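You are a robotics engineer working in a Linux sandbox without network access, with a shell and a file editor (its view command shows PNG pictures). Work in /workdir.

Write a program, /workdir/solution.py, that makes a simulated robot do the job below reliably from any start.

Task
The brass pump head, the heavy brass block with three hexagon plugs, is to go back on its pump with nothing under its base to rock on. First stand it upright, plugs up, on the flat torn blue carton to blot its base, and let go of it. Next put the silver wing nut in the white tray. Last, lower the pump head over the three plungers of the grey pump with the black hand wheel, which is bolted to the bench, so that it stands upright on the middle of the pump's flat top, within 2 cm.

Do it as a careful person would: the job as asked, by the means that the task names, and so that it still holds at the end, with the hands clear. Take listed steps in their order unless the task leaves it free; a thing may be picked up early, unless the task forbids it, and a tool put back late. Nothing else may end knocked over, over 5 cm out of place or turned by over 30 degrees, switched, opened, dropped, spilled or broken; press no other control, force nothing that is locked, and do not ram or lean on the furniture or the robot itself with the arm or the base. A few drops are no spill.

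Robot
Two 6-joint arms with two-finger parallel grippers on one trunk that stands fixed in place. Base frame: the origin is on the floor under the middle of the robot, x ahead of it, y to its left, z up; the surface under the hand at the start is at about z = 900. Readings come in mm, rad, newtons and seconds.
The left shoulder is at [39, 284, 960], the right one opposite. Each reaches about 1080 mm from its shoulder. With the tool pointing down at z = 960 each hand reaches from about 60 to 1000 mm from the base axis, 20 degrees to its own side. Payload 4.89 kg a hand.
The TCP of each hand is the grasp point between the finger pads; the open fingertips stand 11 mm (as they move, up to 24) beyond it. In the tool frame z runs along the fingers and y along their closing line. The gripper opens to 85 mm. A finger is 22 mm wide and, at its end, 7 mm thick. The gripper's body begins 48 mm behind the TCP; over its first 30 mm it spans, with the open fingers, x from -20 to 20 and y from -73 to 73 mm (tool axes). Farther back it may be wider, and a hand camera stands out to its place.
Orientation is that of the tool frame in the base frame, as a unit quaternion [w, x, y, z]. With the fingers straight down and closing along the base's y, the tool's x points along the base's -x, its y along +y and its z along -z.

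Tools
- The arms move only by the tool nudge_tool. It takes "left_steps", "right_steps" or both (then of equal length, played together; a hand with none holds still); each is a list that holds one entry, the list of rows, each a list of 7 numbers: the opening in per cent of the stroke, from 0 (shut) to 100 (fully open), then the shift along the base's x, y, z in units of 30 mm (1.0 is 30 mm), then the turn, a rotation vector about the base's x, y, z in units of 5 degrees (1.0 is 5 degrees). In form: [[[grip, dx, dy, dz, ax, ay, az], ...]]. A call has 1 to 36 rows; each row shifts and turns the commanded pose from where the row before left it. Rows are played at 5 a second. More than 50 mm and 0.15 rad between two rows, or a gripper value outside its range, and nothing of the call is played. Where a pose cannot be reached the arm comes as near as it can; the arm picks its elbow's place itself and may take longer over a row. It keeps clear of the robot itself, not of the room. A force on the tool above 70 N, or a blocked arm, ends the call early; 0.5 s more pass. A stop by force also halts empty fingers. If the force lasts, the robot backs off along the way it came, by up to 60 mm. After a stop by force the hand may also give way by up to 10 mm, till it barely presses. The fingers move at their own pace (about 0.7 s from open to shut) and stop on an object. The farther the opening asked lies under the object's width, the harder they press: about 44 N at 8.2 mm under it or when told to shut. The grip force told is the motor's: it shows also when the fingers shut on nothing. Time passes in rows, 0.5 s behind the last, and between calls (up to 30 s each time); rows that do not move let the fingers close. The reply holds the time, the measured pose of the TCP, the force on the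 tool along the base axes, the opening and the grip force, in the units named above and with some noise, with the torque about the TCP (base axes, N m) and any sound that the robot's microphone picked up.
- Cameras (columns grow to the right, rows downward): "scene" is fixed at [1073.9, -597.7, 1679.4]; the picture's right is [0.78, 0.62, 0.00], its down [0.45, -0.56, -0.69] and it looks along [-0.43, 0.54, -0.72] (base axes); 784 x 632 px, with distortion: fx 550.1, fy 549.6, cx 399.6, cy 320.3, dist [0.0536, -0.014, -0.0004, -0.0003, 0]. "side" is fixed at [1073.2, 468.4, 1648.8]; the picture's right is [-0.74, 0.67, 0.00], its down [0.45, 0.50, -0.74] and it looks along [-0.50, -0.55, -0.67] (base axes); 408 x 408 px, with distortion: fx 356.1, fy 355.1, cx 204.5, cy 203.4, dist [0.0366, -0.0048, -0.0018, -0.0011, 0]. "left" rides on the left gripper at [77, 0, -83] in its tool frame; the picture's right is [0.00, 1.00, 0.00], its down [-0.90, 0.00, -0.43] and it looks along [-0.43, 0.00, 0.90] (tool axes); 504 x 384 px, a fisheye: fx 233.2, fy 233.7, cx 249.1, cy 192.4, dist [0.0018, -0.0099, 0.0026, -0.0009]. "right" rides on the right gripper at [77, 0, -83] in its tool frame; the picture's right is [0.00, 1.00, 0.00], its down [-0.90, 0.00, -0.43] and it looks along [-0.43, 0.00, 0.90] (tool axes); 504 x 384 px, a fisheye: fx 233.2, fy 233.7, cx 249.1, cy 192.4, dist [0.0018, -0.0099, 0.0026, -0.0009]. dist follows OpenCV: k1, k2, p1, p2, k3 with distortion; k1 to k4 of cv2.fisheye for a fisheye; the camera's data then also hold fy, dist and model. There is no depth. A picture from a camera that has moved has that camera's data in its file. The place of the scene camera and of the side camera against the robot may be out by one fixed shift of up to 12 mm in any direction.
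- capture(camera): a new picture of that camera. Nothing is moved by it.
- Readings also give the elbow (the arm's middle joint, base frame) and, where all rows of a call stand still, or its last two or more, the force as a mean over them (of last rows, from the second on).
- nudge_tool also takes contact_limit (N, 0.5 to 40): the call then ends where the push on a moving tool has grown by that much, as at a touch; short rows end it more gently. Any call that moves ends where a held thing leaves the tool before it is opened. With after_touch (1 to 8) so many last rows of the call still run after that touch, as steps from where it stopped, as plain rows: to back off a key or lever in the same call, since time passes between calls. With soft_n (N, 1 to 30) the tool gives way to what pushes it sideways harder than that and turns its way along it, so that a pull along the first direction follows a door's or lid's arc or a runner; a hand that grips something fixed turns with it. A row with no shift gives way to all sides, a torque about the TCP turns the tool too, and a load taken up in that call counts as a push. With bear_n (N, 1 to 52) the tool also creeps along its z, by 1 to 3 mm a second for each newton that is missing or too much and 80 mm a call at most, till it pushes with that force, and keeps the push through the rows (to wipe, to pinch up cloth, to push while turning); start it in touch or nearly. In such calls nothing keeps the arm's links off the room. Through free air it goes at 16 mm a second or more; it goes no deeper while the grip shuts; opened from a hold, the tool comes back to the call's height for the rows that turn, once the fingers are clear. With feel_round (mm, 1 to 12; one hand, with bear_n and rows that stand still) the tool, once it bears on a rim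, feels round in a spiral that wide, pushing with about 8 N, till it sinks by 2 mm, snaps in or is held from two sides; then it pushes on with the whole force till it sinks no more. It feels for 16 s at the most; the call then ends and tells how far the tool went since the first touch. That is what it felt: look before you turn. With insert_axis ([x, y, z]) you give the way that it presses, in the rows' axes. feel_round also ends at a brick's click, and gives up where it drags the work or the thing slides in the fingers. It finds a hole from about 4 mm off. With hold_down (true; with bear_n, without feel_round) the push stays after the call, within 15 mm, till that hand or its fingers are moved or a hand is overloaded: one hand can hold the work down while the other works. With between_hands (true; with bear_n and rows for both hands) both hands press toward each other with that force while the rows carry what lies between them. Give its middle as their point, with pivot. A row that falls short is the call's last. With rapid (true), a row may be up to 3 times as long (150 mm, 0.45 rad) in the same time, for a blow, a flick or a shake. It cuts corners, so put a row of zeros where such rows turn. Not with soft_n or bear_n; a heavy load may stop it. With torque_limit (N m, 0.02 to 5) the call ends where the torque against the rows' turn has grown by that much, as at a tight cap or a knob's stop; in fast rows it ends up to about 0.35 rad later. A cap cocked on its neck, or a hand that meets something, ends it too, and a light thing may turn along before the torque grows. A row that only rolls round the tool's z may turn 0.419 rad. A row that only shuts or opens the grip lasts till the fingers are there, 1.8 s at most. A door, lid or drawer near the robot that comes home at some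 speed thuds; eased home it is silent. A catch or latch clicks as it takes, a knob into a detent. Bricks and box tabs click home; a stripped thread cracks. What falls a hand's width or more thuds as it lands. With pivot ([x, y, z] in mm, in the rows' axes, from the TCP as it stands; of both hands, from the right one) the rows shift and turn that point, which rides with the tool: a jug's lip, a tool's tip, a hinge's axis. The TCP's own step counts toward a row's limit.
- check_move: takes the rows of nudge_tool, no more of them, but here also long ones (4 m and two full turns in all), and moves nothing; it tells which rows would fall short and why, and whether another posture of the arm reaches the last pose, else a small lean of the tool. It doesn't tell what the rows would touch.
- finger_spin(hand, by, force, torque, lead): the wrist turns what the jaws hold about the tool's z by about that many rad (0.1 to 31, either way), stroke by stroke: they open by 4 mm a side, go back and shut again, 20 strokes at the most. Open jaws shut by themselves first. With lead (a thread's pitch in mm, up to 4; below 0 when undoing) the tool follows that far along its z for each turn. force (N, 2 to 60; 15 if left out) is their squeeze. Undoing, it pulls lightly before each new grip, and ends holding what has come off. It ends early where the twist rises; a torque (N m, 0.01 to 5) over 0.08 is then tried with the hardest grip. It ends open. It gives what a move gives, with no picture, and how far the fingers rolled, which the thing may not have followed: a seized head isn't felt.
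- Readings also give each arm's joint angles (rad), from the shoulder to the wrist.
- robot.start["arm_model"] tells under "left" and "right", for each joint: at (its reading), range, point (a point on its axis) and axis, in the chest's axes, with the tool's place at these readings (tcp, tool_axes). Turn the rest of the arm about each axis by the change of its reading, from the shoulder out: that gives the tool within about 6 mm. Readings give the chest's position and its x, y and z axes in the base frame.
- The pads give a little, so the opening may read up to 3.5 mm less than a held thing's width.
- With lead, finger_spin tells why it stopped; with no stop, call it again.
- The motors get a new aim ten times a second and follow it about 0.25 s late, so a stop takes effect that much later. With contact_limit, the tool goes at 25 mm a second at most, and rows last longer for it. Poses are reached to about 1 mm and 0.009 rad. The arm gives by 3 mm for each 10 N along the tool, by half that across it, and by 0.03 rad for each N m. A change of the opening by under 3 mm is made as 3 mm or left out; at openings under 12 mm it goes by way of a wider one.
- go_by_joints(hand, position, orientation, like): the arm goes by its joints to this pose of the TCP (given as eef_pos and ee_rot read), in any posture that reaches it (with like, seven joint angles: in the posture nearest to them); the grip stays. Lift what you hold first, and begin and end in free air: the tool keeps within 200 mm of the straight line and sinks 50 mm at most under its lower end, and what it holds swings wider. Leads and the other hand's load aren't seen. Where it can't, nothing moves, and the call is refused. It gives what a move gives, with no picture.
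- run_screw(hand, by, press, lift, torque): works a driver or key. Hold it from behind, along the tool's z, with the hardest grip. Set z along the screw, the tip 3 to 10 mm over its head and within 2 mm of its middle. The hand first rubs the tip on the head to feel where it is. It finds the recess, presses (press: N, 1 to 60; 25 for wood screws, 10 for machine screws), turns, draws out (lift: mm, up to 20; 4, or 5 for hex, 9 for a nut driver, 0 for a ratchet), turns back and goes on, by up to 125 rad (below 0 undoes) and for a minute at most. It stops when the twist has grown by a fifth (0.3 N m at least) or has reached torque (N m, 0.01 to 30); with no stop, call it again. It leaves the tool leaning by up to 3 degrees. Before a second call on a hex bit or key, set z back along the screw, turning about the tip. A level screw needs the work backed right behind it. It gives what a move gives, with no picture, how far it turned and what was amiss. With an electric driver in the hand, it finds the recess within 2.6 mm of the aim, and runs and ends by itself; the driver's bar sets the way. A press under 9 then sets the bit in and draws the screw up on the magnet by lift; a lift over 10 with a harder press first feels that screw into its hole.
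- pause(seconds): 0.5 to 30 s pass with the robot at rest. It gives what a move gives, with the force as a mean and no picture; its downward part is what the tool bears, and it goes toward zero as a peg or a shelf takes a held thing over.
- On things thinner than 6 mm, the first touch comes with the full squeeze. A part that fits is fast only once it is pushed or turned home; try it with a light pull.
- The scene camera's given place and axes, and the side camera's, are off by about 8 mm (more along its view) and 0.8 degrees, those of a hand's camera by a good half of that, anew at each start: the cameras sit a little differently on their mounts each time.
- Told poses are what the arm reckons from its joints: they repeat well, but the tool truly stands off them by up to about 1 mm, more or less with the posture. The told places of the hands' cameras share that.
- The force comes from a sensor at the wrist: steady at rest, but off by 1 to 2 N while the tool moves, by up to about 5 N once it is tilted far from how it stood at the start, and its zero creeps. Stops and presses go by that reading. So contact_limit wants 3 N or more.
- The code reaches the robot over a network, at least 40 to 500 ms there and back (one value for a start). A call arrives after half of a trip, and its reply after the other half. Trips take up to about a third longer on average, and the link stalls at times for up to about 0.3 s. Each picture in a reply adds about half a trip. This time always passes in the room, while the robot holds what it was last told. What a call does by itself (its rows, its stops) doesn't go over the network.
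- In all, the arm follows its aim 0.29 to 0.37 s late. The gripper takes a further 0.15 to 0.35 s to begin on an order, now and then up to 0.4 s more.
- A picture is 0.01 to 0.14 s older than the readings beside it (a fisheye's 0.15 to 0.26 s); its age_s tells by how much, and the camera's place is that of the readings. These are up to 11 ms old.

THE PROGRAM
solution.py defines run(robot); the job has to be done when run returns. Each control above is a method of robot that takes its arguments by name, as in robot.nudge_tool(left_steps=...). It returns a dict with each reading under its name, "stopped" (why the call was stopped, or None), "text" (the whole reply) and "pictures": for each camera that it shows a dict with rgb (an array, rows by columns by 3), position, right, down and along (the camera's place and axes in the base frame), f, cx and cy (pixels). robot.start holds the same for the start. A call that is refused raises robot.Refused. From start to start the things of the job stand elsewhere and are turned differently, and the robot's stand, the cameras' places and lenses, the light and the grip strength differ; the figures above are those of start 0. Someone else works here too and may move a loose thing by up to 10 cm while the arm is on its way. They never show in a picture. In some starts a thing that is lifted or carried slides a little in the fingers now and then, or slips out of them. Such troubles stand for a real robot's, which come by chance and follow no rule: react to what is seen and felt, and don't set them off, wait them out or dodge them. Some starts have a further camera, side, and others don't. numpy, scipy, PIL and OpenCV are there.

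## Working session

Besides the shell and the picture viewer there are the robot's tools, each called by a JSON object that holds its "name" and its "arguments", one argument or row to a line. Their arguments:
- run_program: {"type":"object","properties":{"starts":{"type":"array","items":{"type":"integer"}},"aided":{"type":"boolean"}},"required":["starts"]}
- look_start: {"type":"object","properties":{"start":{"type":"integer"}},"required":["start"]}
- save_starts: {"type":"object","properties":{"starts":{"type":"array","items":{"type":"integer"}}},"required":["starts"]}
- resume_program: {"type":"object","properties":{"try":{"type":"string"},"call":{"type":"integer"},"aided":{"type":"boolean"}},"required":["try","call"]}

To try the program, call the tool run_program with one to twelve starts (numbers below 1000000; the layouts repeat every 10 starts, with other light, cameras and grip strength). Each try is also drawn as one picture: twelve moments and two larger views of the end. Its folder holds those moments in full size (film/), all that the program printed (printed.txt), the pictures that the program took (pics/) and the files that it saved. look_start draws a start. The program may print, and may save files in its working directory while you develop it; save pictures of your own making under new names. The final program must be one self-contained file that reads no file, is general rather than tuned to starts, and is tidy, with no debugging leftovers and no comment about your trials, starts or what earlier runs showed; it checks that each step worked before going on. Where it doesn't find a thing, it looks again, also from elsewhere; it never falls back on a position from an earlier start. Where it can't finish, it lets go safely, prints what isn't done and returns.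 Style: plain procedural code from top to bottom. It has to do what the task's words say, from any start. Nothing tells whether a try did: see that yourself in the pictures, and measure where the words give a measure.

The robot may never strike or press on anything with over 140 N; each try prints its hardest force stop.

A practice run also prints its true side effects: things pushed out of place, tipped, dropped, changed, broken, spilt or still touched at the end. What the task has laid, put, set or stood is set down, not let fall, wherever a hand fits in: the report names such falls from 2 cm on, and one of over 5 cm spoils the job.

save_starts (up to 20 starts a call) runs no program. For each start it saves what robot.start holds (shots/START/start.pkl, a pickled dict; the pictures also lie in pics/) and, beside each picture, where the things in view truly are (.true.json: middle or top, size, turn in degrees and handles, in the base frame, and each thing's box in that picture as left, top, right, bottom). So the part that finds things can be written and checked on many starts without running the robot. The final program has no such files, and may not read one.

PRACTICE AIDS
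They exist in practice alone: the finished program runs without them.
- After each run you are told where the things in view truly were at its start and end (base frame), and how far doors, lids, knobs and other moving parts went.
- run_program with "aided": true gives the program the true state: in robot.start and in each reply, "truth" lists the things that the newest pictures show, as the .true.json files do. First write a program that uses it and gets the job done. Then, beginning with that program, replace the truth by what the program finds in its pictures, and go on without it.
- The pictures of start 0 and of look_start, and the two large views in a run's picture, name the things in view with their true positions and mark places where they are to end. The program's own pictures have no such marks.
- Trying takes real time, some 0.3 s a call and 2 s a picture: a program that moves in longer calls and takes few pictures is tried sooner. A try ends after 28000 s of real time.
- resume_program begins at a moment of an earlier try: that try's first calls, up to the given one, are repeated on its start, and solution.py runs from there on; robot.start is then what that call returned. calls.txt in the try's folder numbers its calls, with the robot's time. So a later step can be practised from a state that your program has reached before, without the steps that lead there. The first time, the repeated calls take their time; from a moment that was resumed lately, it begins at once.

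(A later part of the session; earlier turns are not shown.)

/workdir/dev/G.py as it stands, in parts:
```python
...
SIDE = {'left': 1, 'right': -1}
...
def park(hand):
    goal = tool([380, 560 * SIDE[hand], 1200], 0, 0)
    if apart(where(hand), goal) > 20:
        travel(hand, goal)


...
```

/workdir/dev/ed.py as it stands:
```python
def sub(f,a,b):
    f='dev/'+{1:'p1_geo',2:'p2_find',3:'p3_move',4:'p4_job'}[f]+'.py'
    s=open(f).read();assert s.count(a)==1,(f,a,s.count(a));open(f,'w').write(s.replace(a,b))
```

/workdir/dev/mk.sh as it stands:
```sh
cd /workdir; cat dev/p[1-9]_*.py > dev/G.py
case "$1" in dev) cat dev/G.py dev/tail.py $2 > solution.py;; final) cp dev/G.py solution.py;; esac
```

{"name": "run_program", "arguments": {
  "starts": [157,150,167,176],
  "aided": true
}}

```text
start 157: the program ran to its end; ended at 284 s after 107 calls; force stops 0; side effects: none; picture: runs/020_start157/film.png
truly, at the start (base frame, mm): brass pump head middle [450.0, 200.0, 924.0], turned -90.0 degrees; torn carton middle [859.0, 37.0, 907.0], turned 11.0 degrees; wing nut middle [686.0, 163.0, 992.0], turned -3.0 degrees; white sorting tray middle [361.0, -50.0, 909.0], turned -73.0 degrees; pump deck top [690.0, 210.0, 982.0], turned -90.0 degrees; pump hand wheel middle [690.0, 296.0, 948.0], turned to 0.0 degrees (shut 0.0, open 360.0); left pump plunger middle [690.0, 240.0, 987.0], slid to -0.0 (shut -4.0, open 4.0); worn oil seal middle [690.0, 240.0, 984.0], turned -90.0 degrees; valve plug middle [450.0, 230.0, 951.0], turned -90.0 degrees; middle pump plunger middle [690.0, 210.0, 991.0], slid to 3.5 (shut -4.0, open 4.0); worn oil seal middle [690.0, 210.0, 984.0], turned -40.0 degrees; valve plug middle [450.0, 200.0, 951.0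], turned -90.0 degrees; worn oil seal middle [690.0, 180.0, 984.0], turned 10.0 degrees; right pump plunger middle [690.0, 180.0, 984.0], slid to -3.5 (shut -4.0, open 4.0); nail brush middle [720.0, 610.0, 917.0], turned -80.0 degrees; valve plug middle [450.0, 170.0, 951.0], turned -90.0 degrees
truly, at the end (base frame, mm): brass pump head middle [690.0, 209.0, 1006.0], turned -90.0 degrees; torn carton middle [858.0, 38.0, 907.0], turned 11.0 degrees; wing nut middle [361.0, -51.0, 914.0], turned 33.0 degrees; white sorting tray middle [361.0, -50.0, 909.0], turned -73.0 degrees; pump deck top [690.0, 210.0, 982.0], turned -90.0 degrees; shop rag middle [349.0, 729.0, 914.0], its own corners [[365.0, 795.0, 901.0], [387.0, 646.0, 903.0], [324.0, 662.0, 917.0], [323.0, 764.0, 901.0]], 42% lying open; steel dip cup middle [705.0, -550.0, 925.0], turned -90.0 degrees; seal carrier middle [650.0, -400.0, 906.0], turned -70.0 degrees; nail brush middle [720.0, 610.0, 917.0], turned -80.0 degrees
truly, parts that move: pump hand wheel turns from 0 (shut) to 360 (open) degrees: 0 at the start, 0 to 0 on the way, 0 at the end; left pump plunger slides from -4 (shut) to 4 (open) mm: -0 at the start, -0 to -0 on the way, -0 at the end; middle pump plunger slides from -4 (shut) to 4 (open) mm: 3.5 at the start, 3.5 to 3.5 on the way, 3.5 at the end; right pump plunger slides from -4 (shut) to 4 (open) mm: -3.5 at the start, -3.5 to -3.5 on the way, -3.5 at the end; torn carton flap turns from 0 (shut) to 120 (open) degrees: -0 at the start, -6.1 to -0 on the way, -6.1 at the end; top left spares cabinet drawer slides from 0 (shut) to 125 (open) mm: 0 at the start, 0 to 0 on the way, 0 at the end; middle left spares cabinet drawer slides from 0 (shut) to 125 (open) mm: 0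 at the start, 0 to 0 on the way, 0 at the end; bottom left spares cabinet drawer slides from 0 (shut) to 125 (open) mm: 0 at the start, 0 to 0 on the way, 0 at the end
Done: blotting the pump head on the carton
Done: putting the wing nut in the tray
Done: seating the pump head on the pump

start 150: the program ran to its end; ended at 281 s after 112 calls; force stops 0; side effects: none; picture: runs/020_start150/film.png
truly, at the start (base frame, mm): brass pump head middle [550.0, 150.0, 924.0], turned -90.0 degrees; torn carton middle [860.0, -331.0, 908.0], turned -4.0 degrees; wing nut middle [799.0, 107.0, 992.0], turned -90.0 degrees; white sorting tray middle [425.0, -48.0, 909.0], turned -169.0 degrees; pump deck top [790.0, 160.0, 982.0], turned -90.0 degrees; valve plug middle [550.0, 150.0, 951.0], turned -90.0 degrees; valve plug middle [550.0, 180.0, 951.0], turned -90.0 degrees; valve plug middle [550.0, 120.0, 951.0], turned -90.0 degrees; middle pump plunger middle [790.0, 160.0, 991.0], slid to 3.5 (shut -4.0, open 4.0); hex key middle [680.0, 35.0, 902.0], turned -10.0 degrees; left pump plunger middle [790.0, 190.0, 987.0], slid to -0.0 (shut -4.0, open 4.0); worn oil seal middle [790.0, 160.0, 984.0], turned -40.0 degrees; worn oil seal middle [790.0, 130.0, 984.0], turned 10.0 degrees; right pump plunger middle [790.0, 130.0, 984.0], slid to -3.5 (shut -4.0, open 4.0); worn oil seal middle [790.0, 190.0, 984.0], turned -90.0 degrees; large o-ring middle [669.0, -136.0, 901.0], turned 20.0 degrees
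truly, at the end (base frame, mm): brass pump head middle [790.0, 160.0, 1006.0], turned -90.0 degrees; torn carton middle [860.0, -330.0, 908.0], turned -4.0 degrees; wing nut middle [425.0, -48.0, 914.0], turned -52.0 degrees; white sorting tray middle [425.0, -48.0, 909.0], turned -169.0 degrees; pump deck top [790.0, 160.0, 982.0], turned -90.0 degrees; shop rag middle [449.0, 679.0, 914.0], its own corners [[465.0, 745.0, 901.0], [487.0, 596.0, 903.0], [424.0, 612.0, 917.0], [423.0, 714.0, 901.0]], 42% lying open
truly, parts that move: middle pump plunger slides from -4 (shut) to 4 (open) mm: 3.5 at the start, 3.5 to 3.5 on the way, 3.5 at the end; left pump plunger slides from -4 (shut) to 4 (open) mm: -0 at the start, -0 to -0 on the way, -0 at the end; right pump plunger slides from -4 (shut) to 4 (open) mm: -3.5 at the start, -3.5 to -3.5 on the way, -3.5 at the end; pump hand wheel turns from 0 (shut) to 360 (open) degrees: 0 at the start, 0 to 0 on the way, 0 at the end; torn carton flap turns from 0 (shut) to 120 (open) degrees: 2.4 at the start, 2.4 to 2.7 on the way, 2.4 at the end; press ram slides from 0 (shut) to 50 (open) mm: -0 at the start, -0 to -0 on the way, -0 at the end
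Done: blotting the pump head on the carton
Done: putting the wing nut in the tray
Done: seating the pump head on the pump

start 167: the program ran to its end; ended at 305 s after 107 calls; force stops 0; side effects: none; picture: runs/020_start167/film.png
truly, at the start (base frame, mm): brass pump head middle [450.0, 200.0, 924.0], turned -90.0 degrees; torn carton middle [859.0, 37.0, 907.0], turned 11.0 degrees; wing nut middle [686.0, 163.0, 992.0], turned -3.0 degrees; white sorting tray middle [361.0, -50.0, 909.0], turned -73.0 degrees; pump deck top [690.0, 210.0, 982.0], turned -90.0 degrees; valve plug middle [450.0, 230.0, 951.0], turned -90.0 degrees; valve plug middle [450.0, 200.0, 951.0], turned -90.0 degrees; valve plug middle [450.0, 170.0, 951.0], turned -90.0 degrees; left pump plunger middle [690.0, 240.0, 987.0], slid to -0.0 (shut -4.0, open 4.0); middle pump plunger middle [690.0, 210.0, 991.0], slid to 3.5 (shut -4.0, open 4.0); worn oil seal middle [690.0, 240.0, 984.0], turned -90.0 degrees; worn oil seal middle [690.0, 210.0, 984.0], turned -40.0 degrees; worn oil seal middle [690.0, 180.0, 984.0], turned 10.0 degrees; right pump plunger middle [690.0, 180.0, 984.0], slid to -3.5 (shut -4.0, open 4.0); pump hand wheel middle [690.0, 296.0, 948.0], turned to 0.0 degrees (shut 0.0, open 360.0); hex key middle [580.0, 85.0, 902.0], turned -10.0 degrees
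truly, at the end (base frame, mm): brass pump head middle [690.0, 210.0, 1006.0], turned -90.0 degrees; torn carton middle [858.0, 38.0, 907.0], turned 11.0 degrees; wing nut middle [361.0, -51.0, 914.0], turned 33.0 degrees; white sorting tray middle [361.0, -50.0, 909.0], turned -73.0 degrees; pump deck top [690.0, 210.0, 982.0], turned -90.0 degrees; shop rag middle [349.0, 729.0, 914.0], its own corners [[365.0, 795.0, 901.0], [387.0, 646.0, 903.0], [324.0, 662.0, 917.0], [323.0, 764.0, 901.0]], 42% lying open; steel dip cup middle [705.0, -550.0, 925.0], turned -90.0 degrees; seal carrier middle [650.0, -400.0, 906.0], turned -70.0 degrees; nail brush middle [720.0, 610.0, 917.0], turned -80.0 degrees
truly, parts that move: left pump plunger slides from -4 (shut) to 4 (open) mm: -0 at the start, -0 to -0 on the way, -0 at the end; middle pump plunger slides from -4 (shut) to 4 (open) mm: 3.5 at the start, 3.5 to 3.5 on the way, 3.5 at the end; right pump plunger slides from -4 (shut) to 4 (open) mm: -3.5 at the start, -3.5 to -3.5 on the way, -3.5 at the end; pump hand wheel turns from 0 (shut) to 360 (open) degrees: 0 at the start, 0 to 0 on the way, 0 at the end; torn carton flap turns from 0 (shut) to 120 (open) degrees: -0 at the start, -6.1 to -0 on the way, -6.1 at the end; middle left spares cabinet drawer slides from 0 (shut) to 125 (open) mm: 0 at the start, 0 to 0 on the way, 0 at the end; top left spares cabinet drawer slides from 0 (shut) to 125 (open) mm: 0 at the start, 0 to 0 on the way, 0 at the end; bottom left spares cabinet drawer slides from 0 (shut) to 125 (open) mm: 0 at the start, 0 to 0 on the way, 0 at the end
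Done: blotting the pump head on the carton
Done: putting the wing nut in the tray
Done: seating the pump head on the pump

start 176: the program ran to its end; ended at 320 s after 121 calls; force stops 0; side effects: none; picture: runs/020_start176/film.png
truly, at the start (base frame, mm): brass pump head middle [500.0, 200.0, 924.0], turned -90.0 degrees; torn carton middle [892.0, -26.0, 907.0], turned 26.0 degrees; wing nut middle [749.0, 157.0, 992.0], turned -90.0 degrees; white sorting tray middle [541.0, -285.0, 909.0], turned 100.0 degrees; pump deck top [740.0, 210.0, 982.0], turned -90.0 degrees; valve plug middle [500.0, 230.0, 951.0], turned -90.0 degrees; valve plug middle [500.0, 200.0, 951.0], turned -90.0 degrees; valve plug middle [500.0, 170.0, 951.0], turned -90.0 degrees; left pump plunger middle [740.0, 240.0, 987.0], slid to -0.0 (shut -4.0, open 4.0); middle pump plunger middle [740.0, 210.0, 991.0], slid to 3.5 (shut -4.0, open 4.0); worn oil seal middle [740.0, 240.0, 984.0], turned -90.0 degrees; worn oil seal middle [740.0, 210.0, 984.0], turned -40.0 degrees; worn oil seal middle [740.0, 180.0, 984.0], turned 10.0 degrees; right pump plunger middle [740.0, 180.0, 984.0], slid to -3.5 (shut -4.0, open 4.0); pump hand wheel middle [740.0, 296.0, 948.0], turned to 0.0 degrees (shut 0.0, open 360.0); water seal middle [630.0, -231.0, 902.0], turned 10.0 degrees
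truly, at the end (base frame, mm): brass pump head middle [740.0, 209.0, 1006.0], turned -90.0 degrees; torn carton middle [892.0, -26.0, 907.0], turned 26.0 degrees; wing nut middle [542.0, -284.0, 914.0], turned -56.0 degrees; white sorting tray middle [541.0, -285.0, 909.0], turned 100.0 degrees; pump deck top [740.0, 210.0, 982.0], turned -90.0 degrees; shop rag middle [399.0, 729.0, 914.0], its own corners [[415.0, 795.0, 901.0], [437.0, 646.0, 903.0], [374.0, 662.0, 917.0], [373.0, 764.0, 901.0]], 42% lying open
truly, parts that move: left pump plunger slides from -4 (shut) to 4 (open) mm: -0 at the start, -0 to -0 on the way, -0 at the end; middle pump plunger slides from -4 (shut) to 4 (open) mm: 3.5 at the start, 3.5 to 3.5 on the way, 3.5 at the end; right pump plunger slides from -4 (shut) to 4 (open) mm: -3.5 at the start, -3.5 to -3.5 on the way, -3.5 at the end; pump hand wheel turns from 0 (shut) to 360 (open) degrees: 0 at the start, 0 to 0 on the way, 0 at the end; torn carton flap turns from 0 (shut) to 120 (open) degrees: -0 at the start, -6.1 to -0 on the way, -6.1 at the end; middle left spares cabinet drawer slides from 0 (shut) to 125 (open) mm: 0 at the start, 0 to 0 on the way, 0 at the end; middle second spares cabinet drawer slides from 0 (shut) to 125 (open) mm: 0 at the start, 0 to 0 on the way, 0 at the end
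The pump head slipped out of the fingers.
Done: blotting the pump head on the carton
Done: putting the wing nut in the tray
Done: seating the pump head on the pump
```

```bash
cd /workdir && python - <<'EOF'
import sys;sys.path.insert(0,'dev')
from ed import sub
sub(4,'''def let_go():
''','''def clear_hands():
    for hand in SIDE:
        park(hand)


def let_go():
''')
sub(4,'''             ('seating the pump head on the pump', seat_head)]
''','''             ('seating the pump head on the pump', seat_head),
             ('taking the hands clear', clear_hands)]
''')
sub(4,'''        let_go()
    for hand in SIDE:
        park(hand)
''','''        let_go()
''')
EOF
sh dev/mk.sh dev; awk 'length>120{print FILENAME": "FNR}' dev/G.py; python -m pyflakes dev/G.py 2>&1 | head; grep -h -B3 -A6 "left the tool" runs/020_start176/log.txt | cut -c1-200
```

```text
python3.13: No module named pyflakes
 100.6 track_head(view#17, <500.4 199.9 929.7 y89.8 t0.4>) -> (0.79, <500.2 199.7 929.9 y89.8 t0.5>) [0.2]
 100.6 pick_head(left, <0.0 0.0 53.0 y-0.0 t155.0>) -> True [0.6]
 100.6 detour([500.5 200.1], [806.  -66.6], 54.84) -> arr(8, 2) [0.0]
 103.1    follow left <503.8 110.1 997.4 y93.5 t154.8> off 75.5 w 0.0 F [-0.5, 0.4, 1.1] stopped in row 5 (left hand): the held thing left the tool; the commanded pose is now the measured one
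 104.8 carry_head(left, <806.2 -66.8 911.0 y112.0 t0.0>) -> False [0.0]
 109.4    TRUE brass pump head [501.0, 173.0, 924.0] y-89.0 t0
 109.4 spot_head(view#18, [503.8 109.9 900. ], 130) -> ((0.83, <500.6 172.9 900.2 y91.4 t0.3>), (0.83, <500.6 172.9 900.2 y91.4 t0.3>)) [0.3]
 112.9 spot_head(view#19, [500.6 172.9 900.2], 130) -> ((0.83, <501.1 173.0 899.8 y91.4 t0.5>), (0.83, <501.1 173.0 899.8 y91.4 t0.5>)) [0.3]
 112.9 find(pump head, <503.8 109.9 900.0 y93.5 t0.0>) -> <501.1 173.0 899.8 y91.4 t0.5> [0.7]
 112.9 take_head(((26.20, <885.0 -35.0 911.0 y112.0 t0.0>), (29.62, <885.0 -35.0 911.0 y-68.0 t0.0>), (47.70, <885.0 -35.0 911.0 y97.0 t0.0>), (51.12, <885.0 -35.0 911.0 y-83.0 t0.0>), (34.70, <885.0 
```

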